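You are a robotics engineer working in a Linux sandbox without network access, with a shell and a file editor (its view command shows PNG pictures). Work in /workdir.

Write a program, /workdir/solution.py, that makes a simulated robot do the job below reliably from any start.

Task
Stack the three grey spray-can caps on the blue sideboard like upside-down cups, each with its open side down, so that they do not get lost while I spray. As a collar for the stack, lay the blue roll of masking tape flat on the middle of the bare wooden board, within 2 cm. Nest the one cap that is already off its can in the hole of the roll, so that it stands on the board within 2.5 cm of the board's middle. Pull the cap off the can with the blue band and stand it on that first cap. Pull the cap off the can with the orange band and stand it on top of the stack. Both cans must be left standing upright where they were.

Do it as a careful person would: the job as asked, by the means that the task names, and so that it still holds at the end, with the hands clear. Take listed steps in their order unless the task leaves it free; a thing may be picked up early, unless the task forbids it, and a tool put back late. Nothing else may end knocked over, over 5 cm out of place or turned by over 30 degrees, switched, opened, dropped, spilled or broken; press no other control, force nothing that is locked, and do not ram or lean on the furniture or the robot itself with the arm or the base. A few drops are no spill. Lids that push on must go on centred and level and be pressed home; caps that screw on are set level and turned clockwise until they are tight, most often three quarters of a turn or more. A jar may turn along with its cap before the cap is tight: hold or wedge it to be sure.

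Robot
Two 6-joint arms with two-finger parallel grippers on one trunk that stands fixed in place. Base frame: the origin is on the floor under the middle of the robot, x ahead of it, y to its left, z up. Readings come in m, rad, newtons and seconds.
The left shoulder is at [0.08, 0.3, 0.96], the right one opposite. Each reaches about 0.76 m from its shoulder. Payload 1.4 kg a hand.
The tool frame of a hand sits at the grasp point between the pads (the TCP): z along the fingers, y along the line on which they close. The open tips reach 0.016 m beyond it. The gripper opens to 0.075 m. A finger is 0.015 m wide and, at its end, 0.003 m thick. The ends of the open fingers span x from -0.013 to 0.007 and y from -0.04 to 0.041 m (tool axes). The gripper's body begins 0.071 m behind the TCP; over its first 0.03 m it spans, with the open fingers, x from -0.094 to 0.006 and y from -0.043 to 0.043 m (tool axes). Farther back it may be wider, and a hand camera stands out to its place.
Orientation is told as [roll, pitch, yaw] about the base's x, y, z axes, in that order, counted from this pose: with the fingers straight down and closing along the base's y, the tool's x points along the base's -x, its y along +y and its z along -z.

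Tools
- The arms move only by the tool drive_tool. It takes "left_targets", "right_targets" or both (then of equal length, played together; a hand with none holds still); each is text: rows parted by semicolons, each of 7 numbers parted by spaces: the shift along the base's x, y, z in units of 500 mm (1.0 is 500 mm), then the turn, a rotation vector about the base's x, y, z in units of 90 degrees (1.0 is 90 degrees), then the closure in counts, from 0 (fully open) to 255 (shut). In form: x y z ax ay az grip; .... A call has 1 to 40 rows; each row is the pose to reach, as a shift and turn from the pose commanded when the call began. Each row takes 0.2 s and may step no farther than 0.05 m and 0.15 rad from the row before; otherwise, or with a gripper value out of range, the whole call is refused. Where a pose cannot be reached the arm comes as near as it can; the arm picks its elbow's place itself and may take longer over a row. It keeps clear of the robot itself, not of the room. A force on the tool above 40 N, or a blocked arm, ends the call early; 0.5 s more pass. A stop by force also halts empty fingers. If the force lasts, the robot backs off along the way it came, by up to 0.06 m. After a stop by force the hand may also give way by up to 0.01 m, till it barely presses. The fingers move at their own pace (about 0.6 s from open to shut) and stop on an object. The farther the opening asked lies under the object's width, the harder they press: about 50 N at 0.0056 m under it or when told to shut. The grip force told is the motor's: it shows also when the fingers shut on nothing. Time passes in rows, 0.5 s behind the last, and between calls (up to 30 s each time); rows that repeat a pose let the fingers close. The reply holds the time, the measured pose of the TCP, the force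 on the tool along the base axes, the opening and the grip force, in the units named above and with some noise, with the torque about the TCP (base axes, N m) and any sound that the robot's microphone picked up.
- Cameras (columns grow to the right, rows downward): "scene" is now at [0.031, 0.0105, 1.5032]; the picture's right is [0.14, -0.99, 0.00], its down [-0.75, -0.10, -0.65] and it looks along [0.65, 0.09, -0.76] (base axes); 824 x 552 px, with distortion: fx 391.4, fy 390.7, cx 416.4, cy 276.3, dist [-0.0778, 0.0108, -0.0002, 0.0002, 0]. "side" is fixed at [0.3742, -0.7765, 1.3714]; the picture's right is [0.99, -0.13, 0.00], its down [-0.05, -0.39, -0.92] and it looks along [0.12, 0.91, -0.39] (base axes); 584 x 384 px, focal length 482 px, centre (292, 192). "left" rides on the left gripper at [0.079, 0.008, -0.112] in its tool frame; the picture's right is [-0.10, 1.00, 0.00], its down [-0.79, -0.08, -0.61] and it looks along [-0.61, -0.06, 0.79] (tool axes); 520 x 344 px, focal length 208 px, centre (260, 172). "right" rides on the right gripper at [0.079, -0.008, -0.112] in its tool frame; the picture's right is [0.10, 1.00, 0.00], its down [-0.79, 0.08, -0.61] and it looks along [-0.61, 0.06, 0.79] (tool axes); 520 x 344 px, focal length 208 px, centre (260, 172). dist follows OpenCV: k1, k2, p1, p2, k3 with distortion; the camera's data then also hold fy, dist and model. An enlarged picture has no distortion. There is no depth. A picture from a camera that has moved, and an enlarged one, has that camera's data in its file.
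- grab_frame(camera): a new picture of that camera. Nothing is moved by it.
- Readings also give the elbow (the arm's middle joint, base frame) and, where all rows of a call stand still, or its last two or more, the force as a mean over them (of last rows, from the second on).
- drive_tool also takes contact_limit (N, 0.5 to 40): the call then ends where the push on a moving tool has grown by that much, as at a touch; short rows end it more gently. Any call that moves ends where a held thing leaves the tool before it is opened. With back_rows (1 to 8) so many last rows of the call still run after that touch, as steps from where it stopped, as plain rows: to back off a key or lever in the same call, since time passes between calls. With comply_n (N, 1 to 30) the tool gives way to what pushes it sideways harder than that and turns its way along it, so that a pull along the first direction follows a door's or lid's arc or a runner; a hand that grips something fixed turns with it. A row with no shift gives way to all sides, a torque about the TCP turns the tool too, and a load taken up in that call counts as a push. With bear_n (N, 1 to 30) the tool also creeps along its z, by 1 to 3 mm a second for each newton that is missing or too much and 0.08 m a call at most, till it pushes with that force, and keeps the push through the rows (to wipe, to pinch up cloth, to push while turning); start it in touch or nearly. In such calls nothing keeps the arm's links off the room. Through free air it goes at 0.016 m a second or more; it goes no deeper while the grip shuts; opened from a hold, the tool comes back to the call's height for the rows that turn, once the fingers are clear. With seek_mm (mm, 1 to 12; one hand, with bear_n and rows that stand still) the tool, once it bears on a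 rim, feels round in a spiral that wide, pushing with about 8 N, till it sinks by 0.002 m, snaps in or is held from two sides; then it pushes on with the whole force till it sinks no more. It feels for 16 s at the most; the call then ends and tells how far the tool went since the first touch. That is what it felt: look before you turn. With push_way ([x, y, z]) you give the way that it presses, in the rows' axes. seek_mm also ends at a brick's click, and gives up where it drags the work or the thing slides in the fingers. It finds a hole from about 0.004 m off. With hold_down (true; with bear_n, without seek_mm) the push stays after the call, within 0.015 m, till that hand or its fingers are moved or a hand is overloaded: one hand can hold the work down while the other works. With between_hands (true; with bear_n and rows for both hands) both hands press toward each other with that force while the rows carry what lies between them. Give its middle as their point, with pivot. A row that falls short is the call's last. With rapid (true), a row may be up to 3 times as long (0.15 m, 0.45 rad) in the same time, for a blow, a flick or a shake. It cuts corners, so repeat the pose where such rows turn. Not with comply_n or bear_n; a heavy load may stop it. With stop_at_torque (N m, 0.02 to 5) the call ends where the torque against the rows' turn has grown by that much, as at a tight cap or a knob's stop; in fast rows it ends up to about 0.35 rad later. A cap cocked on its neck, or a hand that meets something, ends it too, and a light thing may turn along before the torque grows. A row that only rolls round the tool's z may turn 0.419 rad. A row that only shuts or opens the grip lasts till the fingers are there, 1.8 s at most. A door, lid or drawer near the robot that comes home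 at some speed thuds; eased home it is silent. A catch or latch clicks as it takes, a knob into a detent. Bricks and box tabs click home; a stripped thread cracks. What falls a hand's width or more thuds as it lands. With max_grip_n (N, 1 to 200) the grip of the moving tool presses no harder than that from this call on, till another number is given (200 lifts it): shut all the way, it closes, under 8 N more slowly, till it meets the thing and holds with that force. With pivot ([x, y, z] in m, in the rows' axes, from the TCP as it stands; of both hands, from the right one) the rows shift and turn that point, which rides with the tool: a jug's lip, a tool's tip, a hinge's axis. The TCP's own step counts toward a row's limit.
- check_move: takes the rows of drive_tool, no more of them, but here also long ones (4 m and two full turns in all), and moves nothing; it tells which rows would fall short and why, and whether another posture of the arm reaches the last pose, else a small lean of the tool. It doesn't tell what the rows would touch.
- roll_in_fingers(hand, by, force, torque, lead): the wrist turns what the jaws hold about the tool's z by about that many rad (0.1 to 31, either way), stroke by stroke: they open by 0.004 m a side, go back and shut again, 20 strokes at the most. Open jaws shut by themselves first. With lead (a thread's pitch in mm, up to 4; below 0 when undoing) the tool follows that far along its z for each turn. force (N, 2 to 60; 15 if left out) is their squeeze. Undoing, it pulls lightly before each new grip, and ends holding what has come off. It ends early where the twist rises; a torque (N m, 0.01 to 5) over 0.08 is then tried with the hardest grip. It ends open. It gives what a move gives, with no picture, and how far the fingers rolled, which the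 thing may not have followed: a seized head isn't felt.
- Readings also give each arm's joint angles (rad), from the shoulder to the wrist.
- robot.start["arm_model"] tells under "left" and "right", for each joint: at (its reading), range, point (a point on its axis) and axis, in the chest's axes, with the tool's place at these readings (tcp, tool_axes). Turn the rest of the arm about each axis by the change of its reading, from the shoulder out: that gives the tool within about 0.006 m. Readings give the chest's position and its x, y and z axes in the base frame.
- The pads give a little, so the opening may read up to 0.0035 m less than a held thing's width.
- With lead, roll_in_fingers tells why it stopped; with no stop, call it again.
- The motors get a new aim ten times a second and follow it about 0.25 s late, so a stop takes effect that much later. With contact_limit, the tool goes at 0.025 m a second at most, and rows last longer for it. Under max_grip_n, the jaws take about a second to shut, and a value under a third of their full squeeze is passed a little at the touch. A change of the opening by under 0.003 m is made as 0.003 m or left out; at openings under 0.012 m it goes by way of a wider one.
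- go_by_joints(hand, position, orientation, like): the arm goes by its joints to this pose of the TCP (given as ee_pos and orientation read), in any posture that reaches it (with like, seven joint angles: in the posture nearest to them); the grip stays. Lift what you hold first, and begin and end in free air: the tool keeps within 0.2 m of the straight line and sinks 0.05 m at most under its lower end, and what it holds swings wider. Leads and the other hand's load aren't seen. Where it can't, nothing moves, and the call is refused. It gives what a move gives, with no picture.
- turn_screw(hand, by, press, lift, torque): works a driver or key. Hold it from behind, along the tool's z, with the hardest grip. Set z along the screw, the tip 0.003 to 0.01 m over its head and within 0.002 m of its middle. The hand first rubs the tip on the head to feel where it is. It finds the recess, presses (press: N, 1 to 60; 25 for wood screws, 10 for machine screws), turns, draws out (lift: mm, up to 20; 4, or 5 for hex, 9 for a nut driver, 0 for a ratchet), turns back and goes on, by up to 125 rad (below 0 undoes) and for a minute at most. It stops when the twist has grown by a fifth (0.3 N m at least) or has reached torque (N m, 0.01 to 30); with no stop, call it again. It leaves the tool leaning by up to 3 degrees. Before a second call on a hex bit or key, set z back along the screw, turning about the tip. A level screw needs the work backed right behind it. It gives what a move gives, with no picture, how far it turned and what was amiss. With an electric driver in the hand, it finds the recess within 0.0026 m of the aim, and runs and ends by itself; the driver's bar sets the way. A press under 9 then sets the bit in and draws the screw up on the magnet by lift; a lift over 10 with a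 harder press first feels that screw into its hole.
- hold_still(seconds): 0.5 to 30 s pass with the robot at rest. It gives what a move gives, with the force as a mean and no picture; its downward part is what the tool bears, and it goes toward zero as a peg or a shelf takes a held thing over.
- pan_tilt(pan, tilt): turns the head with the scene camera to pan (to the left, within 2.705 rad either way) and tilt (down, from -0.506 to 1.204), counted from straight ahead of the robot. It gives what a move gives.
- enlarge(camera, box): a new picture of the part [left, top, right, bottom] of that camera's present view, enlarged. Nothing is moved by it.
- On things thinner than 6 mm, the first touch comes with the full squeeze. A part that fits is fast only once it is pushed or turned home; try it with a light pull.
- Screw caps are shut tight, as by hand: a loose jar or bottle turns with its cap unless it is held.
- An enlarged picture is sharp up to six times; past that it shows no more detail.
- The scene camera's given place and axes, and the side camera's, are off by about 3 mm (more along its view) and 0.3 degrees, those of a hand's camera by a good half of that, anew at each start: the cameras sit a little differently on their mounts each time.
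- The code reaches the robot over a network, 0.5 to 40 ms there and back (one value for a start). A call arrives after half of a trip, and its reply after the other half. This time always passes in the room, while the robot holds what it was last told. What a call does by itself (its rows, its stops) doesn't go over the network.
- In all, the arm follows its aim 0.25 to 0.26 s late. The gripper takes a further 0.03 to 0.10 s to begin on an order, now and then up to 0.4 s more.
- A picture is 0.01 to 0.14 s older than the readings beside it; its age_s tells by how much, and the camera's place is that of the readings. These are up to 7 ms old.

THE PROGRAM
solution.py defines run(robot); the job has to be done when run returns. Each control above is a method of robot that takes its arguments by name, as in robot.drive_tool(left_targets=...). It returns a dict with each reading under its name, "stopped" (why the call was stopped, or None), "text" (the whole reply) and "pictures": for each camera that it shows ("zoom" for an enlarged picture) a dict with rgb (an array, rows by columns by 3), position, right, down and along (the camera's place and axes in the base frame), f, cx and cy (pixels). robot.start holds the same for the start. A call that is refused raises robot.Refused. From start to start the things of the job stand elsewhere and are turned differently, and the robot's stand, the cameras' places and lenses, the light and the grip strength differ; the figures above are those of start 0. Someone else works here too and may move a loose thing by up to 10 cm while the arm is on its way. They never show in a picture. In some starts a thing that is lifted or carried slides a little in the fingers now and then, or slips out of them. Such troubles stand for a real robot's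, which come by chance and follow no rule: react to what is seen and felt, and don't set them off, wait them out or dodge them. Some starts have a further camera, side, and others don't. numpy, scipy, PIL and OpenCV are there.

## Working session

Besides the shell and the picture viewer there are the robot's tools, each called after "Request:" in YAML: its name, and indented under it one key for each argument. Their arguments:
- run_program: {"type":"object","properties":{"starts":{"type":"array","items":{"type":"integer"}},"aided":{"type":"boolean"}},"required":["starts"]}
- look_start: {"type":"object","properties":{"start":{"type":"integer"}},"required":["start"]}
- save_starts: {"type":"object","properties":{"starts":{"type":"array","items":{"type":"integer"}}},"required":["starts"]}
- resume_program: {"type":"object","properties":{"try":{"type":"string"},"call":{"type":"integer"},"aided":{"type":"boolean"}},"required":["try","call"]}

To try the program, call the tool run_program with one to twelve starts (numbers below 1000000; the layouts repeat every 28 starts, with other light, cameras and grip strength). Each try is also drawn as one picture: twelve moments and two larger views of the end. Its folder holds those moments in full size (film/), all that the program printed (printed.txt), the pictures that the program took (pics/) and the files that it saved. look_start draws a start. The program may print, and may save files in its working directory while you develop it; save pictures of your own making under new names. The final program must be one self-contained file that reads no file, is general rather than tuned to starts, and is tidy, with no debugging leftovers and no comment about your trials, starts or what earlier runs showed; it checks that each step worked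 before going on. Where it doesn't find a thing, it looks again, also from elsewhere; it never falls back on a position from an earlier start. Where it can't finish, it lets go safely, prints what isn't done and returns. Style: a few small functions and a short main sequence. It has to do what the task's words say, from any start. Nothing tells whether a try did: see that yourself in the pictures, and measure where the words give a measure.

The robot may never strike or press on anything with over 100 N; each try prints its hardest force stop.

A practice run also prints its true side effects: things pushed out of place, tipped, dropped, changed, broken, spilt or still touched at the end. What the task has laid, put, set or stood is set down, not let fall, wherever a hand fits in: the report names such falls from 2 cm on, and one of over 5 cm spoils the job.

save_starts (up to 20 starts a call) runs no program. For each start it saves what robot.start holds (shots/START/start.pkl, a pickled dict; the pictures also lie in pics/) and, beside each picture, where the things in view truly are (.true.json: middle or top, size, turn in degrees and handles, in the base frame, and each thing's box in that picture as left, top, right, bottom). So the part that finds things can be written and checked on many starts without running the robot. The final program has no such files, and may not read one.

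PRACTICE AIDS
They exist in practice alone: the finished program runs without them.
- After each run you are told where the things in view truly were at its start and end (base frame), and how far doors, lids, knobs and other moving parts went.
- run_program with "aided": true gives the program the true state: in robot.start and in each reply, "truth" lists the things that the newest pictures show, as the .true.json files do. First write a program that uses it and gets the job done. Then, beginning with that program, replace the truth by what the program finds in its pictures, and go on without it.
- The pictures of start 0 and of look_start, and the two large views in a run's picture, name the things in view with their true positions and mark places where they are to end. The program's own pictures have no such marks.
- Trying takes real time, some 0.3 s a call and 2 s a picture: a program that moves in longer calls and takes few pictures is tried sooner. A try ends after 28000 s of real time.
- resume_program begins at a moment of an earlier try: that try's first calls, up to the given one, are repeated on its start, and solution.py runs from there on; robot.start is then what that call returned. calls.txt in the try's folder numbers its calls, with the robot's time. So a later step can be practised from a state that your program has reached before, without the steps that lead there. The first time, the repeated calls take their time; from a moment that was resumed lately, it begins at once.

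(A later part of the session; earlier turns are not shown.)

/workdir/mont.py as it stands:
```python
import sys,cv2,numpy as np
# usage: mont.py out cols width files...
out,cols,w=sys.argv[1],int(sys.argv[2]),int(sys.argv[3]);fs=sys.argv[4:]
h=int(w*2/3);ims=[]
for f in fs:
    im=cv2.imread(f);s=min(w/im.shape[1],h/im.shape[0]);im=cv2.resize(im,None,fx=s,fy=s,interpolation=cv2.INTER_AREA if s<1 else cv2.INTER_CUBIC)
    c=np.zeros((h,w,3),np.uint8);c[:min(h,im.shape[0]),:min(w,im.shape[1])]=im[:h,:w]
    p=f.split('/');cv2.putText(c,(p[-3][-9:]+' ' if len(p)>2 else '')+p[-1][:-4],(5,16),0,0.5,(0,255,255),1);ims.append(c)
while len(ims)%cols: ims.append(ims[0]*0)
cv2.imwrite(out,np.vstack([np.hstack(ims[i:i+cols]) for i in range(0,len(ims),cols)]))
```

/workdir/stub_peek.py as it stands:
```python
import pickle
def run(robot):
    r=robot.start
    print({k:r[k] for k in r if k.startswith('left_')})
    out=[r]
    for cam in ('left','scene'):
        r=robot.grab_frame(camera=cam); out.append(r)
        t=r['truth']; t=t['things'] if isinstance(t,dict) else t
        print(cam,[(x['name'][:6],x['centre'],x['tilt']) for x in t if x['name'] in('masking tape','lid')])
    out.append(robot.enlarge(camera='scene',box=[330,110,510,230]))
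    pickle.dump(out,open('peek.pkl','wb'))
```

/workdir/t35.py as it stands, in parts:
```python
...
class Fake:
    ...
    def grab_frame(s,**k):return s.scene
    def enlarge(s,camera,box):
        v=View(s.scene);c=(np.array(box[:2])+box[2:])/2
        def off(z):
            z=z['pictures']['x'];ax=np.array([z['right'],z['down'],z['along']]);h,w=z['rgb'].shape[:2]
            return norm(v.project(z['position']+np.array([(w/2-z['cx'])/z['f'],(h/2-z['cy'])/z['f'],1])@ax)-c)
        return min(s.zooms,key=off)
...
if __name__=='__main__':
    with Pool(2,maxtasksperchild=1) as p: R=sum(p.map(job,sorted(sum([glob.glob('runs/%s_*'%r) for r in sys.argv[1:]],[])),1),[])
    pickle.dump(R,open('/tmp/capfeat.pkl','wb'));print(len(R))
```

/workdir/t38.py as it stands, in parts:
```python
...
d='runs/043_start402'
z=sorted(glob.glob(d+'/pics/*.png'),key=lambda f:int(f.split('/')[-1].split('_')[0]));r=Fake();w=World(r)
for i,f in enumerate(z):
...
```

```bash
cd /workdir; cat > ends.py <<'E'
import glob,cv2,numpy as np,sys
ims=[]
for d in sorted(sum([glob.glob('runs/%s_*'%r) for r in sys.argv[1:]],[])):
    z=sorted(glob.glob(d+'/pics/*.png'),key=lambda f:int(f.split('/')[-1].split('_')[0]))
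    i=max(k for k,f in enumerate(z) if 'scene' in f)
    a=cv2.resize(cv2.imread(z[i])[130:400,200:680],(400,225))
    im=cv2.imread(z[min(i+3,len(z)-1)]); h,w=im.shape[:2]; im=np.hstack([a,cv2.resize(im[:,w//5:-w//5],(202,225))])
    cv2.putText(im,d.split('start')[1],(4,18),0,0.6,(0,0,255),2); ims.append(im)
while len(ims)%3: ims.append(ims[0]*0)
cv2.imwrite('/tmp/ends.png',np.vstack([np.hstack(ims[i:i+3]) for i in range(0,len(ims),3)]))
E
python3 ends.py 051; ls runs/051_start579/pics/*.png | xargs -n1 basename | tr '\n' ' '; echo; sed -n '190,300p' runs/051_start579/calls.txt | awk '{printf "%s:%s:%s  ", $1,$2,substr($4,1,5)} NR%10==0{print ""}'
```

```text
000_left.png 000_right.png 000_scene.png 000_side.png 002_left.png 003_right.png 006_scene.png 007_zoom.png 008_zoom.png 009_zoom.png 010_zoom.png 012_zoom.png 013_zoom.png 016_left.png 019_left.png 022_left.png 024_left.png 029_right.png 032_right.png 035_right.png 038_right.png 042_scene.png 043_zoom.png 044_zoom.png 045_zoom.png 046_zoom.png 047_zoom.png 049_zoom.png 051_scene.png 052_zoom.png 053_zoom.png 054_zoom.png 055_zoom.png 056_zoom.png 057_zoom.png 061_left.png 066_left.png 077_left.png 080_left.png 083_left.png 086_left.png 087_left.png 090_left.png 091_left.png 107_scene.png 108_zoom.png 109_zoom.png 110_zoom.png 111_zoom.png 112_zoom.png 113_zoom.png 116_left.png 119_left.png 125_left.png 130_left.png 132_left.png 135_left.png 137_left.png 138_left.png 141_left.png 142_left.png 145_left.png 146_left.png 160_scene.png 161_zoom.png 162_zoom.png 163_zoom.png 164_zoom.png 165_zoom.png 168_left.png 172_left.png 177_left.png 217_right.png 220_right.png 227_right.png 232_right.png 236_right.png 250_right.png 286_scene.png 287_zoom.png 288_zoom.png 289_zoom.png 290_zoom.png 291_zoom.png 292_zoom.png 293_zoom.png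 294_zoom.png 295_zoom.png 297_scene.png 298_zoom.png 299_zoom.png 300_zoom.png 301_zoom.png 302_zoom.png 303_zoom.png 305_left.png 309_scene.png 310_zoom.png 311_zoom.png 312_zoom.png 313_zoom.png 314_zoom.png 315_zoom.png 317_left.png 321_scene.png 322_zoom.png 323_zoom.png 324_zoom.png 325_zoom.png 326_zoom.png 327_zoom.png 328_zoom.png 329_zoom.png 330_zoom.png 332_scene.png 333_zoom.png 334_zoom.png 335_zoom.png 336_zoom.png 337_zoom.png 338_zoom.png 340_left.png 354_left.png 359_scene.png 360_zoom.png 361_zoom.png 362_zoom.png 363_zoom.png 364_zoom.png 365_zoom.png 367_left.png 370_scene.png 371_zoom.png 372_zoom.png 373_zoom.png 374_zoom.png 375_zoom.png 376_zoom.png 377_zoom.png 378_zoom.png 379_zoom.png 381_scene.png 382_zoom.png 383_zoom.png 384_zoom.png 385_zoom.png 386_zoom.png 387_zoom.png 389_left.png 
190:256.9:drive  191:257.6:drive  192:257.6:grab_  193:258.9:drive  194:259.6:drive  195:260.3:drive  196:261.0:drive  197:261.7:drive  198:262.4:drive  199:262.5:grab_  
200:263.4:drive  201:264.1:drive  202:264.8:drive  203:265.5:drive  204:265.5:grab_  205:266.4:drive  206:267.1:drive  207:268.0:drive  208:268.0:grab_  209:269.6:drive  
210:270.3:drive  211:271.1:drive  212:271.8:drive  213:272.5:drive  214:273.2:drive  215:273.9:drive  216:274.7:drive  217:277.0:drive  218:279.3:drive  219:281.5:drive  
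220:282.8:drive  221:282.9:grab_  222:287.9:drive  223:288.8:drive  224:289.7:drive  225:290.9:drive  226:300.1:drive  227:300.8:drive  228:301.5:drive  229:302.3:drive  
230:303.0:drive  231:303.7:drive  232:304.4:drive  233:305.2:drive  234:305.9:drive  235:306.6:drive  236:307.3:drive  237:308.1:drive  238:308.9:drive  239:309.6:drive  
240:310.3:drive  241:311.0:drive  242:311.8:drive  243:312.5:drive  244:313.2:drive  245:313.9:drive  246:314.6:drive  247:315.6:drive  248:318.5:drive  249:324.3:drive  
250:325.5:drive  251:328.2:drive  252:333.5:drive  253:334.7:pan_t  254:334.7:grab_  255:336.0:enlar  256:337.9:enlar  257:338.1:enlar  258:338.9:enlar  259:339.4:enlar  
260:340.1:enlar  261:340.3:enlar  262:340.7:enlar  263:341.0:enlar  264:342.6:pan_t  265:342.6:grab_  266:343.9:enlar  267:345.4:enlar  268:345.7:enlar  269:346.5:enlar  
270:347.1:enlar  271:347.8:enlar  272:355.6:drive  273:355.6:grab_  274:363.3:drive  275:364.4:pan_t  276:364.4:grab_  277:365.8:enlar  278:367.9:enlar  279:368.1:enlar  
280:368.9:enlar  281:369.6:enlar  282:370.4:enlar  283:379.5:drive  284:379.6:grab_  285:388.1:drive  286:389.3:pan_t  287:389.3:grab_  288:390.8:enlar  289:393.0:enlar  
290:393.3:enlar  291:394.2:enlar  292:394.9:enlar  293:395.7:enlar  294:396.0:enlar  295:396.4:enlar  296:396.7:enlar  297:398.3:pan_t  298:398.3:grab_  299:399.7:enlar  
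300:401.8:enlar  
```

View /tmp/ends.png

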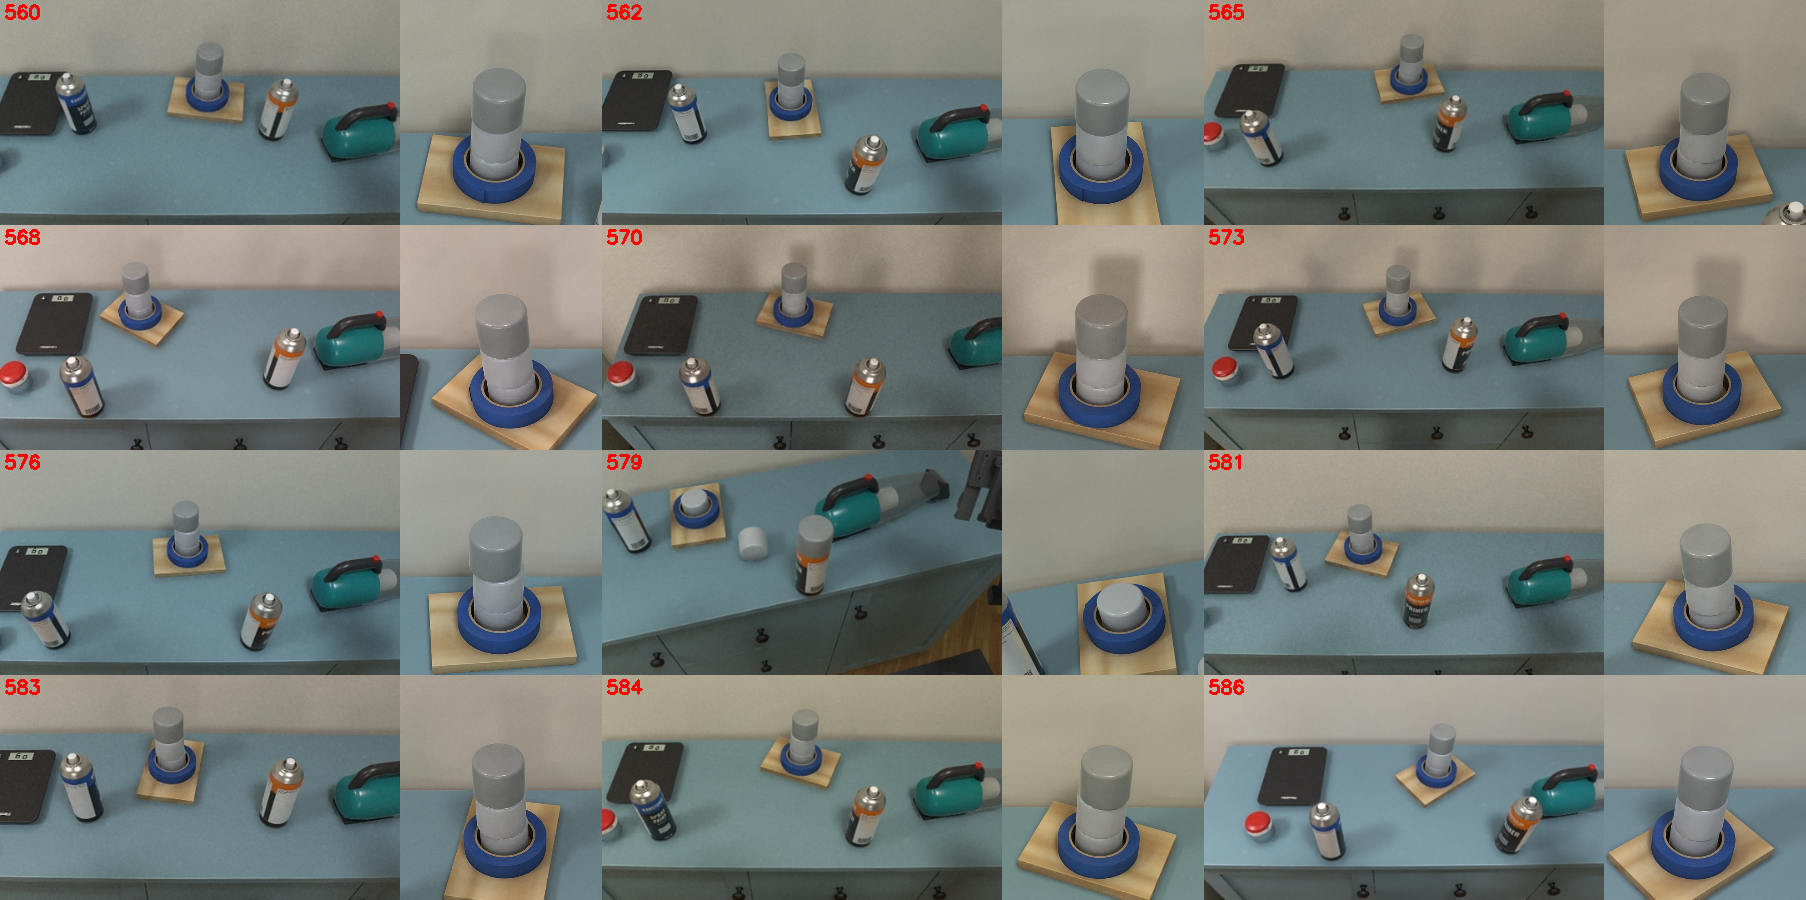

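```bash
cd /workdir; sed -i "s/left_/right_/; s/('left','scene')/('right','scene')/" stub_peek.py; cp stub_peek.py solution.py; python3 mont.py /tmp/pk.png 3 620 runs/051_start579/pics/{217,220,227,232,236,250}_right.png
```

```text
(no output)
```

View /tmp/pk.png

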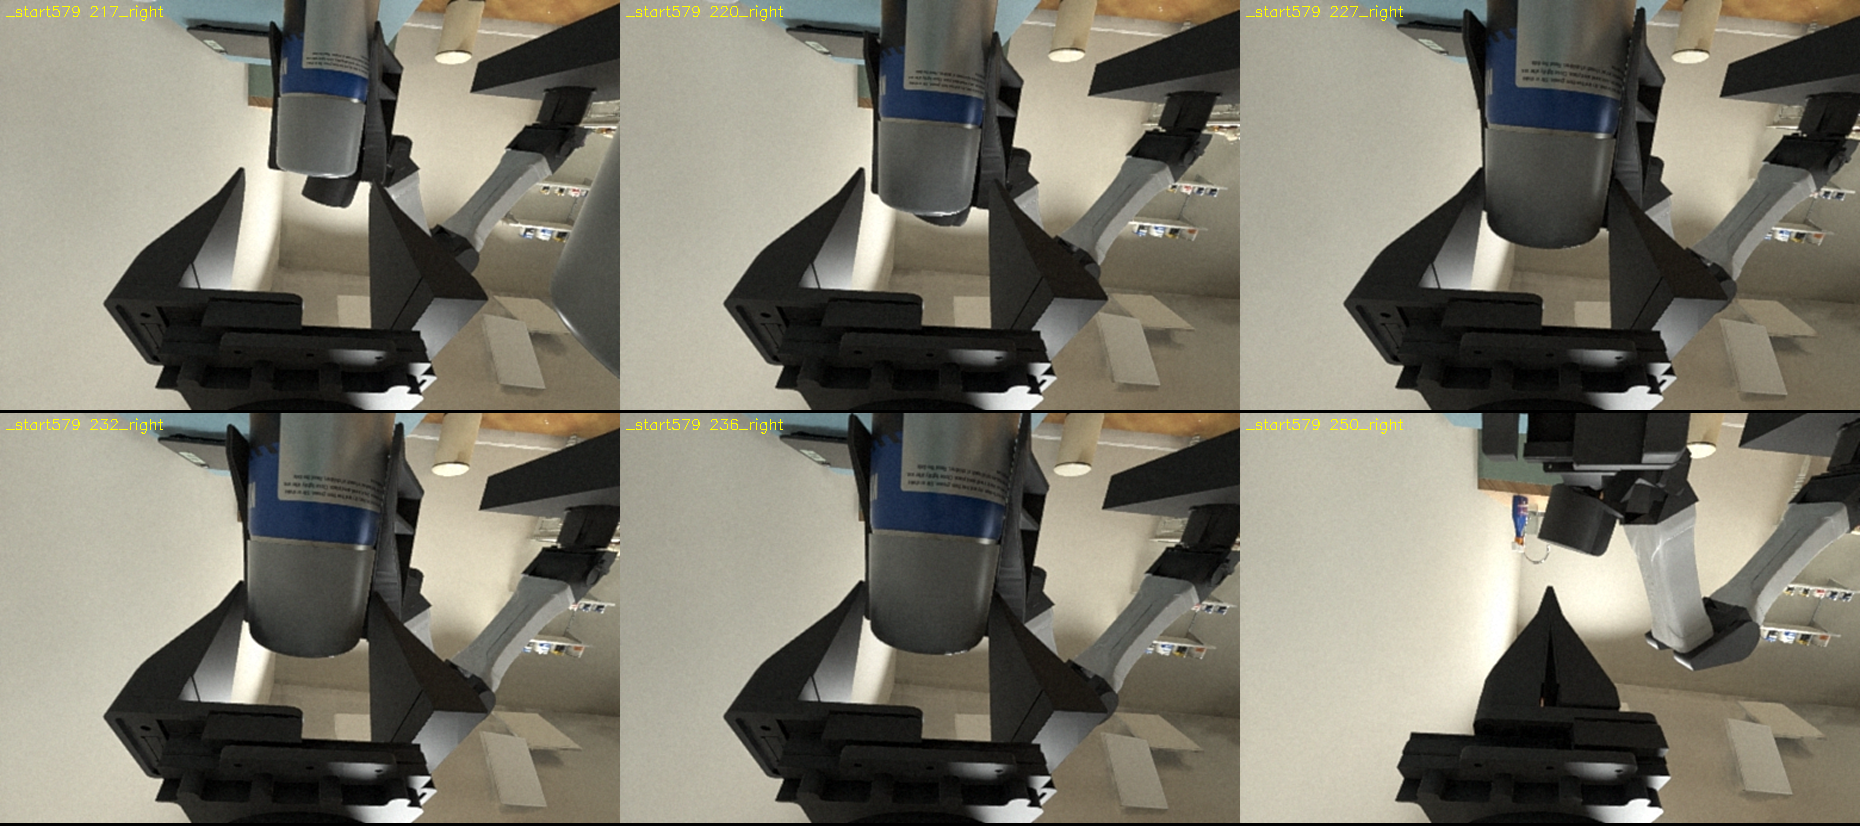

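Request:
resume_program:
  try: "051_start579"
  call: 249
  aided: true

```text
start 579: the program ran to its end; ended at 324 s after 3 calls; force stops 0; side effects: spray paint/cap was dropped, not set down; picture: runs/052_start579/film.png
truly, at the start (base frame, m): masking tape middle [0.449, 0.122, 0.812], turned 170.0 degrees; bare sample board middle [0.675, 0.045, 0.809], turned -3.0 degrees; lid middle [0.46, -0.024, 0.826], turned 90.0 degrees; spray can middle [0.625, 0.198, 0.889], turned 167.0 degrees; lid middle [0.625, 0.198, 0.973], turned 167.0 degrees; spray can middle [0.41, -0.174, 0.889], turned 162.0 degrees; lid middle [0.41, -0.174, 0.973], turned 162.0 degrees; dial middle [0.47, 0.456, 0.848], turned to 0.0 degrees (shut 0.0, open 355.0); hand vacuum middle [0.57, -0.421, 0.876], turned 100.0 degrees; kitchen timer middle [0.47, 0.456, 0.817], turned 90.0 degrees; kitchen scale middle [0.66, 0.406, 0.809], turned 90.0 degrees; top sideboard drawer middle [0.524, -0.05, 0.63], slid to 0.0 (shut 0.0, open 0.308)
truly, at the end (base frame, m): masking tape middle [0.673, 0.042, 0.83], turned 151.0 degrees; bare sample board middle [0.675, 0.045, 0.809], turned -3.0 degrees; lid middle [0.675, 0.041, 0.844], turned 105.0 degrees; spray can middle [0.623, 0.197, 0.889], turned 166.0 degrees; lid middle [0.526, -0.072, 0.833], turned 83.0 degrees; spray can middle [0.41, -0.174, 0.889], turned 162.0 degrees; lid middle [0.41, -0.174, 0.973], turned 162.0 degrees; dial middle [0.47, 0.456, 0.848], turned to 0.0 degrees (shut 0.0, open 355.0); kitchen timer middle [0.47, 0.456, 0.817], turned 90.0 degrees; hand vacuum middle [0.57, -0.421, 0.876], turned 100.0 degrees; top sideboard drawer middle [0.524, -0.05, 0.63], slid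 to 0.0 (shut 0.0, open 0.308); kitchen scale middle [0.66, 0.406, 0.809], turned 90.0 degrees
truly, parts that move: dial turns from 0 (shut) to 355 (open) degrees: 0 at the start, 0 to 0 on the way, 0 at the end; top sideboard drawer slides from 0 (shut) to 308 (open) mm: 0 at the start, 0 to 0 on the way, 0 at the end
{'right_ee_pos': [0.4941, -0.1195, 1.081], 'right_orientation': [-0.154, -1.29, 0.56], 'right_ft_force': [-0.8, 0.6, 0.8], 'right_wrist_torque': [-0.04, 0.08, 0.03], 'right_opening': 0.0, 'right_grasp_force': 38.4, 'right_joint angles': [0.396, -0.073, 0.0, 2.019, -0.098, 1.567, -0.045], 'right_elbow': [0.061, -0.3001, 1.2231]}
right [('maskin', [0.673, 0.042, 0.83], 0), ('lid', [0.675, 0.041, 0.844], 0), ('lid', [0.526, -0.072, 0.833], 90), ('lid', [0.41, -0.174, 0.973], 0)]
scene [('maskin', [0.673, 0.042, 0.83], 0), ('lid', [0.675, 0.041, 0.844], 0), ('lid', [0.526, -0.072, 0.833], 90), ('lid', [0.41, -0.174, 0.973], 0)]
```

```bash
cd /workdir; cat > stub_peek.py <<'E'
def run(robot):
    r=robot.start
    print(r['text'][:1500])
    r=robot.grab_frame(camera='right')
    r=robot.grab_frame(camera='scene')
    t=r['truth']; t=t['things'] if isinstance(t,dict) else t
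    print([(x['name'][:6],x['centre'],x['tilt']) for x in t if x['name'] in('spray can','lid')])
    robot.enlarge(camera='scene',box=[330,130,570,290])
E
cp stub_peek.py solution.py; grep -h -A32 "> pull_apart" runs/049_start402/log.txt | grep -v "    T " | cut -c1-170 | head -70
```

```text
#255 338s > pull_apart left right
#256 339s     d l [ 0.4118 -0.0006  0.916 ] yt [-80.3  83.1] lead [ 1. -1. -5.] [ 0.4 -1.1 -0. ] F [-2.6, 1.9, 5.5] 0.0644
#256 339s     d r [ 0.4104 -0.0069  0.9832] yt [89.5 69.8] lead [-5.  0.  9.] [0.6 0.7 0.5] F [-0.5, 0.5, -2.3] 0.0651
#257 340s     d l [ 0.4129 -0.0005  0.9163] yt [-80.1  83.6] lead [ -0.  -1. -10.] [ 1.  -0.9 -0.2] F [-3.5, 0.6, 3.0] 0.0644
#257 340s     d r [ 0.4107 -0.0074  0.9835] yt [89.3 69.6] lead [-5.  1. 15.] [1.2 0.6 0.7] F [-0.5, 0.3, -2.6] 0.0651
#258 341s     d l [ 0.4119 -0.0021  0.916 ] yt [-80.4  83.6] lead [  0.   1. -14.] [ 1.6 -0.8  0.1] F [-2.6, 1.6, 5.4] 0.0644
#258 341s     d r [ 0.4107 -0.0078  0.9839] yt [89.4 69.4] lead [-5.  2. 22.] [1.9 0.5 0.6] F [1.2, -0.2, -6.4] 0.0651
#259 342s     d l [ 0.4124 -0.0017  0.9158] yt [-80.4  83.6] lead [ -0.   2. -19.] [ 2.1 -0.7  0.2] F [-3.8, 1.6, 6.5] 0.0644
#259 342s     d r [ 0.4106 -0.0078  0.9843] yt [89.2 69.3] lead [-5.  3. 28.] [2.7 0.3 0.9] F [-0.2, 0.6, -7.9] 0.0651
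#260 342s     d l [ 0.4123 -0.0023  0.9155] yt [-80.5  83.7] lead [ -1.   4. -23.] [ 2.7 -0.5  0.5] F [-2.8, 1.6, 7.8] 0.0644
#260 342s     d r [ 0.4108 -0.009   0.9846] yt [89.1 69. ] lead [-5.  5. 35.] [3.7 0.1 1.1] F [5.9, 0.9, -7.2] 0.0651
#261 343s     d l [ 0.4132 -0.002   0.9151] yt [-80.5  83.7] lead [ -2.   5. -27.] [ 3.3 -0.4  0.7] F [-3.0, 2.8, 10.3] 0.0644
#261 343s     d r [ 0.4104 -0.0085  0.9848] yt [89.1 69. ] lead [-5.  6. 42.] [ 4.6 -0.1  1.3] F [1.1, 0.0, -10.2] 0.0651
#262 344s SOUND heard: pop
#262 344s     d l [ 0.4124 -0.0028  0.9151] yt [-81.1  83.7] lead [ -2.   7. -31.] [3.8 0.5 1.5] F [-1.3, 0.7, 10.1] 0.0644
#262 344s     d r [ 0.4089 -0.0015  1.0233] yt [89.9 73.2] lead [-4.  1. 10.] [ 1.5 -0.9  0.8] F [1.4, 0.5, -1.4] 0.0651
#263 345s     d l [ 0.412  -0.0027  0.9166] yt [-81.   83.7] lead [ 1.  1. -1.] [ 0.8 -0.5  0.7] F [3.0, -2.2, -3.2] 0.0644
#263 345s     d r [ 0.411  -0.0052  1.0368] yt [89.4 70.3] lead [-0. -1.  5.] [ 0.  -0.9  0.1] F [1.6, 0.2, -1.8] 0.0651
#264 345s   fit held hand [0.4112 0.0015 1.0031] d [-0.7  2.9  1.5] tilt 1.4 q 0.74
#264 345s   route r [ 0.412 -0.132  1.06 ] [26. 70.] n 15 cost 0.5 0.5 0.0 cpu 1.6
#265 350s     d r [ 0.4119 -0.1323  1.0584] yt [25.8 69.2] lead [0. 0. 1.] [ 0.4 -0.6 -0.1] F [5.1, 1.0, 3.9] 0.0651
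#265 350s > carry_can left blue
#266 351s     d l [0.4066 0.0016 0.9177] yt [-80.2  80.7] lead [ 6. -3. 20.] [-1.6 -3.9 -0.1] F [0.9, -0.8, -6.9] 0.0644
--
#380 502s > pull_apart right left
#381 502s     d r [0.491  0.0015 0.9136] yt [79.9 82.5] lead [-3. -0. -7.] [-0.   0.   0.2] F [0.6, -0.1, 4.4] 0.0647
#381 502s     d l [0.4925 0.004  0.9833] yt [-85.   76.1] lead [1. 1. 2.] [0.3 0.3 0.2] F [-2.0, -0.3, -1.5] 0.0647
#382 503s     d r [0.4907 0.0028 0.9133] yt [80.  82.8] lead [ -2.  -1. -11.] [-0.5  0.1  0.1] F [-0.2, 0.2, 3.7] 0.0647
#382 503s     d l [0.4921 0.0037 0.9833] yt [-85.1  75.7] lead [2. 1. 9.] [-0.2  0.1  0.3] F [-7.7, 0.4, -3.5] 0.0647
#383 504s     d r [0.4913 0.0034 0.9129] yt [80.  83.1] lead [ -3.  -2. -15.] [-1.1  0.2 -0. ] F [-2.5, -2.2, 3.5] 0.0647
#383 504s     d l [0.493  0.0049 0.9837] yt [-84.8  75. ] lead [ 1. -0. 16.] [-1.1 -0.3  0.1] F [-3.8, 0.2, -5.2] 0.0647
#384 505s     d r [0.4913 0.0034 0.9126] yt [80.  83.1] lead [ -3.  -3. -20.] [-1.7  0.3 -0.1] F [-3.6, -2.0, 5.5] 0.0647
#384 505s     d l [0.4931 0.0056 0.9841] yt [-84.8  75. ] lead [ 1. -2. 22.] [-1.9 -0.7 -0.1] F [1.4, -0.2, -4.5] 0.0647
#385 506s     d r [0.491  0.0038 0.9124] yt [80.2 83.1] lead [ -3.  -4. -24.] [-2.2  0.4 -0.3] F [-1.0, -0.4, 7.2] 0.0647
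#385 506s     d l [0.4933 0.0059 0.9841] yt [-84.6  75. ] lead [ 0. -3. 29.] [-2.6 -1.2 -0.5] F [-3.3, 0.1, -7.2] 0.0647
#386 506s     d r [0.4919 0.0027 0.9122] yt [80.  83.1] lead [ -4.  -4. -28.] [-2.7  0.6 -0.4] F [-3.5, -1.1, 9.2] 0.0644
#386 506s     d l [0.4935 0.0059 0.9842] yt [-84.6  75.1] lead [-0. -4. 36.] [-3.3 -1.7 -0.8] F [-7.0, 0.0, -8.1] 0.0647
#387 507s     d r [0.4915 0.0036 0.912 ] yt [80. 83.] lead [ -4.  -6. -32.] [-3.2  0.8 -0.5] F [-1.7, -0.9, 8.2] 0.0644
#387 507s     d l [0.4934 0.0059 0.9848] yt [-84.3  75.2] lead [-1. -5. 43.] [-3.8 -2.2 -1.3] F [7.6, -2.3, -7.9] 0.0647
#388 508s     d r [0.4918 0.0034 0.9118] yt [80. 83.] lead [ -5.  -6. -37.] [-3.6  1.1 -0.5] F [-2.5, -0.5, 8.6] 0.0644
#388 508s     d l [0.4935 0.0059 0.985 ] yt [-84.4  75.2] lead [-1. -6. 49.] [-4.4 -2.9 -1.8] F [4.6, -1.2, -9.7] 0.0647
#389 508s     d r [0.4922 0.0033 0.9113] yt [80.  82.9] lead [ -6.  -7. -41.] [-4.   1.4 -0.6] F [-2.4, -0.3, 9.4] 0.0644
#389 508s     d l [0.4938 0.0062 0.9851] yt [-84.3  75.1] lead [-2. -7. 56.] [-5.1 -3.6 -2.3] F [-0.7, -0.5, -11.6] 0.0647
#390 511s SOUND heard: pop
#390 511s     d r [0.4895 0.006  0.9127] yt [82.1 83.6] lead [ -3. -10. -42.] [-4.3  3.6 -2.8] F [-1.7, -1.1, 8.8] 0.0644
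#390 511s     d l [ 0.4894 -0.0007  1.0482] yt [-86.9  80.7] lead [ 1.  0. -6.] [0.3 0.5 0.3] F [1.6, 0.2, 1.8] 0.0647
#391 512s     d r [0.4911 0.0053 0.9139] yt [80.9 83.5] lead [-3. -4. -3.] [-0.8  1.3 -0.8] F [6.4, 2.9, -3.8] 0.0644
#391 512s     d l [0.49   0.0042 1.047 ] yt [-85.2  76.5] lead [ 2. -0.  1.] [ 0.4 -0.1  0.1] F [-2.0, 0.9, -1.4] 0.0647
#392 512s   fit held hand [ 0.49   -0.0012  1.0138] d [ 0.3 -2.4  2.6] tilt 1.1 q 0.73
```

Request:
resume_program:
  try: "051_start579"
  call: 209
  aided: true

```text
start 579: the program ran to its end; ended at 270 s after 3 calls; force stops 0; side effects: spray paint was pushed out of place; spray paint is still touched; spray paint/cap is still touched; picture: runs/053_start579/film.png
truly, at the start (base frame, m): masking tape middle [0.449, 0.122, 0.812], turned 170.0 degrees; bare sample board middle [0.675, 0.045, 0.809], turned -3.0 degrees; lid middle [0.46, -0.024, 0.826], turned 90.0 degrees; spray can middle [0.625, 0.198, 0.889], turned 167.0 degrees; lid middle [0.625, 0.198, 0.973], turned 167.0 degrees; spray can middle [0.41, -0.174, 0.889], turned 162.0 degrees; lid middle [0.41, -0.174, 0.973], turned 162.0 degrees; dial middle [0.47, 0.456, 0.848], turned to 0.0 degrees (shut 0.0, open 355.0); hand vacuum middle [0.57, -0.421, 0.876], turned 100.0 degrees; kitchen timer middle [0.47, 0.456, 0.817], turned 90.0 degrees; kitchen scale middle [0.66, 0.406, 0.809], turned 90.0 degrees; top sideboard drawer middle [0.524, -0.05, 0.63], slid to 0.0 (shut 0.0, open 0.308)
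truly, at the end (base frame, m): masking tape middle [0.673, 0.042, 0.83], turned 151.0 degrees; bare sample board middle [0.675, 0.045, 0.809], turned -3.0 degrees; lid middle [0.675, 0.041, 0.844], turned 105.0 degrees; spray can middle [0.493, -0.001, 0.89], turned 98.0 degrees; lid middle [0.492, -0.001, 0.973], turned 98.0 degrees; spray can middle [0.41, -0.174, 0.889], turned 162.0 degrees; lid middle [0.41, -0.174, 0.973], turned 162.0 degrees; top sideboard drawer middle [0.524, -0.05, 0.63], slid to 0.0 (shut 0.0, open 0.308); hand vacuum middle [0.57, -0.421, 0.876], turned 100.0 degrees
truly, parts that move: dial turns from 0 (shut) to 355 (open) degrees: 0 at the start, 0 to 0 on the way, 0 at the end; top sideboard drawer slides from 0 (shut) to 308 (open) mm: 0 at the start, 0 to 0 on the way, 0 at the end
time: 269.6
left_ee_pos: [0.4943, -0.0094, 0.9099]
left_orientation: [-0.255, -1.438, -1.119]
left_ft_force: [-1.1, 0.7, 1.3]
left_mean force: [-1.33, 0.88, 1.45]
left_wrist_torque: [-0.03, 0.12, 0.08]
left_opening: 0.0645
left_grasp_force: 59.3
left_joint angles: [0.361, 0.656, 0.0, 1.934, -0.78, 0.569, -0.169]
left_elbow: [0.2292, 0.2363, 1.169]
right_ee_pos: [0.4892, 0.004, 0.994]
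right_orientation: [-0.312, -1.232, 1.803]
right_ft_force: [-0.9, 0.5, -0.4]
right_mean force: [-1.28, -0.58, -0.32]
right_wrist_torque: [0.18, -0.1, 0.14]
right_opening: 0.064
right_grasp_force: 60.1
right_joint angles: [0.374, 0.463, 0.0, 1.607, 0.134, 0.562, -0.663]
right_elbow: [0.188, -0.2501, 1.1961]
right joints allow a turn about the tool's z of: [2.793, -1.396]
chest position: [0.0001, 0.0, 0.9599]
chest axes: [[1.0, 0.0, 0.0], [0.0, 1.0, 0.0], [0.0, 0.0, 1.0]]
head pan, tilt: [-0.002, 0.899]
[('lid', [0.675, 0.041, 0.844], 0), ('spray ', [0.493, -0.001, 0.89], 1), ('lid', [0.492, -0.001, 0.973], 1), ('spray ', [0.41, -0.174, 0.889], 0), ('lid', [0.41, -0.174, 0.973], 0)]
```

Request:
resume_program:
  try: "051_start579"
  call: 216
  aided: true

```text
start 579: the program ran to its end; ended at 275 s after 3 calls; force stops 0; side effects: spray paint was pushed out of place; spray paint is still touched; spray paint/cap is still touched; picture: runs/054_start579/film.png
truly, at the start (base frame, m): masking tape middle [0.449, 0.122, 0.812], turned 170.0 degrees; bare sample board middle [0.675, 0.045, 0.809], turned -3.0 degrees; lid middle [0.46, -0.024, 0.826], turned 90.0 degrees; spray can middle [0.625, 0.198, 0.889], turned 167.0 degrees; lid middle [0.625, 0.198, 0.973], turned 167.0 degrees; spray can middle [0.41, -0.174, 0.889], turned 162.0 degrees; lid middle [0.41, -0.174, 0.973], turned 162.0 degrees; dial middle [0.47, 0.456, 0.848], turned to 0.0 degrees (shut 0.0, open 355.0); hand vacuum middle [0.57, -0.421, 0.876], turned 100.0 degrees; kitchen timer middle [0.47, 0.456, 0.817], turned 90.0 degrees; kitchen scale middle [0.66, 0.406, 0.809], turned 90.0 degrees; top sideboard drawer middle [0.524, -0.05, 0.63], slid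 to 0.0 (shut 0.0, open 0.308)
truly, at the end (base frame, m): masking tape middle [0.673, 0.042, 0.83], turned 151.0 degrees; bare sample board middle [0.675, 0.045, 0.809], turned -3.0 degrees; lid middle [0.675, 0.041, 0.844], turned 105.0 degrees; spray can middle [0.494, -0.004, 0.89], turned 97.0 degrees; lid middle [0.493, -0.003, 0.974], turned 97.0 degrees; spray can middle [0.41, -0.174, 0.889], turned 162.0 degrees; lid middle [0.41, -0.174, 0.973], turned 162.0 degrees; top sideboard drawer middle [0.524, -0.05, 0.63], slid to 0.0 (shut 0.0, open 0.308); hand vacuum middle [0.57, -0.421, 0.876], turned 100.0 degrees
truly, parts that move: dial turns from 0 (shut) to 355 (open) degrees: 0 at the start, 0 to 0 on the way, 0 at the end; top sideboard drawer slides from 0 (shut) to 308 (open) mm: 0 at the start, 0 to 0 on the way, 0 at the end
time: 274.7
left_ee_pos: [0.4955, -0.0116, 0.909]
left_orientation: [-0.278, -1.449, -1.102]
left_ft_force: [-5.0, 2.3, 8.3]
left_wrist_torque: [0.02, 0.93, -0.13]
left_opening: 0.0645
left_grasp_force: 59.3
left_joint angles: [0.361, 0.672, 0.0, 1.925, -0.805, 0.564, -0.155]
left_elbow: [0.232, 0.2351, 1.167]
right_ee_pos: [0.4917, 0.0016, 0.9969]
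right_orientation: [-0.288, -1.211, 1.766]
right_ft_force: [0.2, -0.6, -6.1]
right_wrist_torque: [-0.14, -0.94, 0.28]
right_opening: 0.064
right_grasp_force: 59.5
right_joint angles: [0.374, 0.461, 0.0, 1.58, 0.187, 0.585, -0.677]
right_elbow: [0.188, -0.2501, 1.1961]
left joints allow a turn about the tool's z of: [1.745, -2.269]
right joints allow a turn about the tool's z of: [2.618, -1.396]
chest position: [0.0002, 0.0, 0.9599]
chest axes: [[1.0, 0.0, -0.0001], [0.0, 1.0, 0.0], [0.0001, 0.0, 1.0]]
head pan, tilt: [-0.002, 0.899]
[('lid', [0.675, 0.041, 0.844], 0), ('spray ', [0.494, -0.004, 0.89], 1), ('lid', [0.493, -0.003, 0.974], 1), ('spray ', [0.41, -0.174, 0.889], 0), ('lid', [0.41, -0.174, 0.973], 0)]
```

Request:
resume_program:
  try: "051_start579"
  call: 218
  aided: true

```text
start 579: the program ran to its end; ended at 279 s after 3 calls; force stops 0; side effects: spray paint was pushed out of place; spray paint is still touched; spray paint/cap is still touched; picture: runs/055_start579/film.png
truly, at the start (base frame, m): masking tape middle [0.449, 0.122, 0.812], turned 170.0 degrees; bare sample board middle [0.675, 0.045, 0.809], turned -3.0 degrees; lid middle [0.46, -0.024, 0.826], turned 90.0 degrees; spray can middle [0.625, 0.198, 0.889], turned 167.0 degrees; lid middle [0.625, 0.198, 0.973], turned 167.0 degrees; spray can middle [0.41, -0.174, 0.889], turned 162.0 degrees; lid middle [0.41, -0.174, 0.973], turned 162.0 degrees; dial middle [0.47, 0.456, 0.848], turned to 0.0 degrees (shut 0.0, open 355.0); hand vacuum middle [0.57, -0.421, 0.876], turned 100.0 degrees; kitchen timer middle [0.47, 0.456, 0.817], turned 90.0 degrees; kitchen scale middle [0.66, 0.406, 0.809], turned 90.0 degrees; top sideboard drawer middle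 [0.524, -0.05, 0.63], slid to 0.0 (shut 0.0, open 0.308)
truly, at the end (base frame, m): masking tape middle [0.673, 0.042, 0.83], turned 151.0 degrees; bare sample board middle [0.675, 0.045, 0.809], turned -3.0 degrees; lid middle [0.675, 0.041, 0.844], turned 105.0 degrees; spray can middle [0.498, -0.002, 0.892], turned 98.0 degrees; lid middle [0.497, -0.002, 0.975], turned 96.0 degrees; spray can middle [0.41, -0.174, 0.889], turned 162.0 degrees; lid middle [0.41, -0.174, 0.973], turned 162.0 degrees; top sideboard drawer middle [0.524, -0.05, 0.63], slid to 0.0 (shut 0.0, open 0.308); hand vacuum middle [0.57, -0.421, 0.876], turned 100.0 degrees
truly, parts that move: dial turns from 0 (shut) to 355 (open) degrees: 0 at the start, 0 to 0 on the way, 0 at the end; top sideboard drawer slides from 0 (shut) to 308 (open) mm: 0 at the start, 0 to 0 on the way, 0 at the end
time: 279.3
left_ee_pos: [0.4997, -0.011, 0.9103]
left_orientation: [-0.183, -1.456, -1.189]
left_ft_force: [1.6, 0.3, 6.8]
left_wrist_torque: [-0.33, 0.9, -0.12]
left_opening: 0.0645
left_grasp_force: 59.5
left_joint angles: [0.358, 0.677, 0.0, 1.915, -0.81, 0.565, -0.159]
left_elbow: [0.234, 0.2351, 1.166]
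right_ee_pos: [0.4958, 0.0031, 0.9988]
right_orientation: [-0.295, -1.217, 1.761]
right_ft_force: [3.4, 1.4, -9.3]
right_wrist_torque: [0.21, -0.93, 0.08]
right_opening: 0.0638
right_grasp_force: 59.4
right_joint angles: [0.374, 0.468, 0.0, 1.569, 0.173, 0.592, -0.66]
right_elbow: [0.189, -0.2491, 1.1961]
left joints allow a turn about the tool's z of: [1.745, -2.269]
right joints allow a turn about the tool's z of: [2.618, -1.396]
chest position: [0.0002, 0.0, 0.9599]
chest axes: [[1.0, 0.0, -0.0001], [0.0, 1.0, 0.0], [0.0001, 0.0, 1.0]]
head pan, tilt: [-0.002, 0.899]
[('lid', [0.675, 0.041, 0.844], 0), ('spray ', [0.498, -0.002, 0.892], 1), ('lid', [0.497, -0.002, 0.975], 1), ('spray ', [0.41, -0.174, 0.889], 0), ('lid', [0.41, -0.174, 0.973], 0)]
```

Request:
resume_program:
  try: "051_start579"
  call: 219
  aided: true

```text
start 579: the program ran to its end; ended at 282 s after 3 calls; force stops 0; side effects: spray paint was pushed out of place; spray paint is still touched; spray paint/cap is still touched; picture: runs/056_start579/film.png
truly, at the start (base frame, m): masking tape middle [0.449, 0.122, 0.812], turned 170.0 degrees; bare sample board middle [0.675, 0.045, 0.809], turned -3.0 degrees; lid middle [0.46, -0.024, 0.826], turned 90.0 degrees; spray can middle [0.625, 0.198, 0.889], turned 167.0 degrees; lid middle [0.625, 0.198, 0.973], turned 167.0 degrees; spray can middle [0.41, -0.174, 0.889], turned 162.0 degrees; lid middle [0.41, -0.174, 0.973], turned 162.0 degrees; dial middle [0.47, 0.456, 0.848], turned to 0.0 degrees (shut 0.0, open 355.0); hand vacuum middle [0.57, -0.421, 0.876], turned 100.0 degrees; kitchen timer middle [0.47, 0.456, 0.817], turned 90.0 degrees; kitchen scale middle [0.66, 0.406, 0.809], turned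 90.0 degrees; top sideboard drawer middle [0.524, -0.05, 0.63], slid to 0.0 (shut 0.0, open 0.308)
truly, at the end (base frame, m): masking tape middle [0.673, 0.042, 0.83], turned 151.0 degrees; bare sample board middle [0.675, 0.045, 0.809], turned -3.0 degrees; lid middle [0.675, 0.041, 0.844], turned 105.0 degrees; spray can middle [0.498, -0.006, 0.892], turned 96.0 degrees; lid middle [0.492, 0.007, 1.037], turned 99.0 degrees; spray can middle [0.41, -0.174, 0.889], turned 162.0 degrees; lid middle [0.41, -0.174, 0.973], turned 162.0 degrees; top sideboard drawer middle [0.524, -0.05, 0.63], slid to 0.0 (shut 0.0, open 0.308); hand vacuum middle [0.57, -0.421, 0.876], turned 100.0 degrees
truly, parts that move: dial turns from 0 (shut) to 355 (open) degrees: 0 at the start, 0 to 0 on the way, 0 at the end; top sideboard drawer slides from 0 (shut) to 308 (open) mm: 0 at the start, 0 to 0 on the way, 0 at the end
time: 281.6
left_ee_pos: [0.4988, -0.0127, 0.9098]
left_orientation: [0.537, -1.45, -1.934]
left_ft_force: [-2.0, 0.4, 5.1]
left_wrist_torque: [-0.17, 0.13, -0.06]
left_opening: 0.0645
left_grasp_force: 59.5
left_joint angles: [0.363, 0.682, 0.0, 1.923, -0.834, 0.55, -0.232]
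left_elbow: [0.234, 0.2341, 1.165]
right_ee_pos: [0.4886, 0.0121, 1.0571]
right_orientation: [-0.555, -1.302, 2.065]
right_ft_force: [1.6, 0.8, 2.2]
right_wrist_torque: [0.01, 0.1, 0.04]
right_opening: 0.0638
right_grasp_force: 59.3
right_joint angles: [0.374, 0.408, 0.0, 1.522, 0.129, 0.501, -0.581]
right_elbow: [0.176, -0.2541, 1.2021]
left joints allow a turn about the tool's z of: [1.745, -2.269]
right joints allow a turn about the tool's z of: [2.618, -1.396]
chest position: [-0.0, 0.0, 0.9599]
chest axes: [[1.0, 0.0, 0.0001], [0.0, 1.0, 0.0], [-0.0001, 0.0, 1.0]]
head pan, tilt: [-0.002, 0.899]
heard: pop
[('lid', [0.675, 0.041, 0.844], 0), ('spray ', [0.498, -0.006, 0.892], 6), ('lid', [0.492, 0.007, 1.037], 3), ('spray ', [0.41, -0.174, 0.889], 0), ('lid', [0.41, -0.174, 0.973], 0)]
```

```bash
cd /workdir && cp good_051.py solution.py && cmp solution.py runs/051_start586/solution.py && echo same && ls && wc -l parts/*.py && cat build.sh
```

```text
same
__pycache__
build.sh
camerr.pkl
ctl.py
dev.py
dev2.py
e1.py
e2.py
e3.py
e4.py
ed.py
ends.py
geo0.py
good_034.py
good_037.py
good_042.py
good_043.py
good_051.py
harness.py
kin.py
lg.sh
lib_truth.py
mont.py
parts
parts_v1
parts_v2
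parts_v3
parts_v4
parts_v5
parts_v6
parts_v7
pics
runs
shots
solution.py
start0
stub_cal.py
stub_look.py
stub_main.py
stub_peek.py
stub_seat.py
t1.py
t10.py
t11.py
t12.py
t12b.py
t13.py
t14.py
t15.py
t16.py
t17.py
t18.py
t19.py
t2.py
t20.py
t21.py
t22.py
t23.py
t24.py
t25.py
t26.py
t27.py
t28.py
t29.py
t3.py
t30.py
t31.py
t32.py
t33.py
t34.py
t35.py
t36.py
t37.py
t38.py
t4.py
t5.py
t6.py
t7.py
t8.py
t9.py
vis0.py
   98 parts/a_geo.py
  230 parts/b_vision.py
  269 parts/c_survey.py
  292 parts/d_arm.py
  126 parts/e_plan.py
  435 parts/f_job.py
 1450 total
#!/bin/bash
cd /workdir
python3 - <<'PY'
import glob
head='"""Stacks three spray-can caps in a roll of tape on the wooden board, with two soft arms guided by their cameras."""\n'
open('solution.py','w').write(head+'\n'.join(open(f).read().rstrip('\n')+'\n' for f in sorted(glob.glob('parts/*.py'))))
PY
python3 -c "import solution" && wc -l solution.py && awk 'length>120' solution.py | wc -l
```

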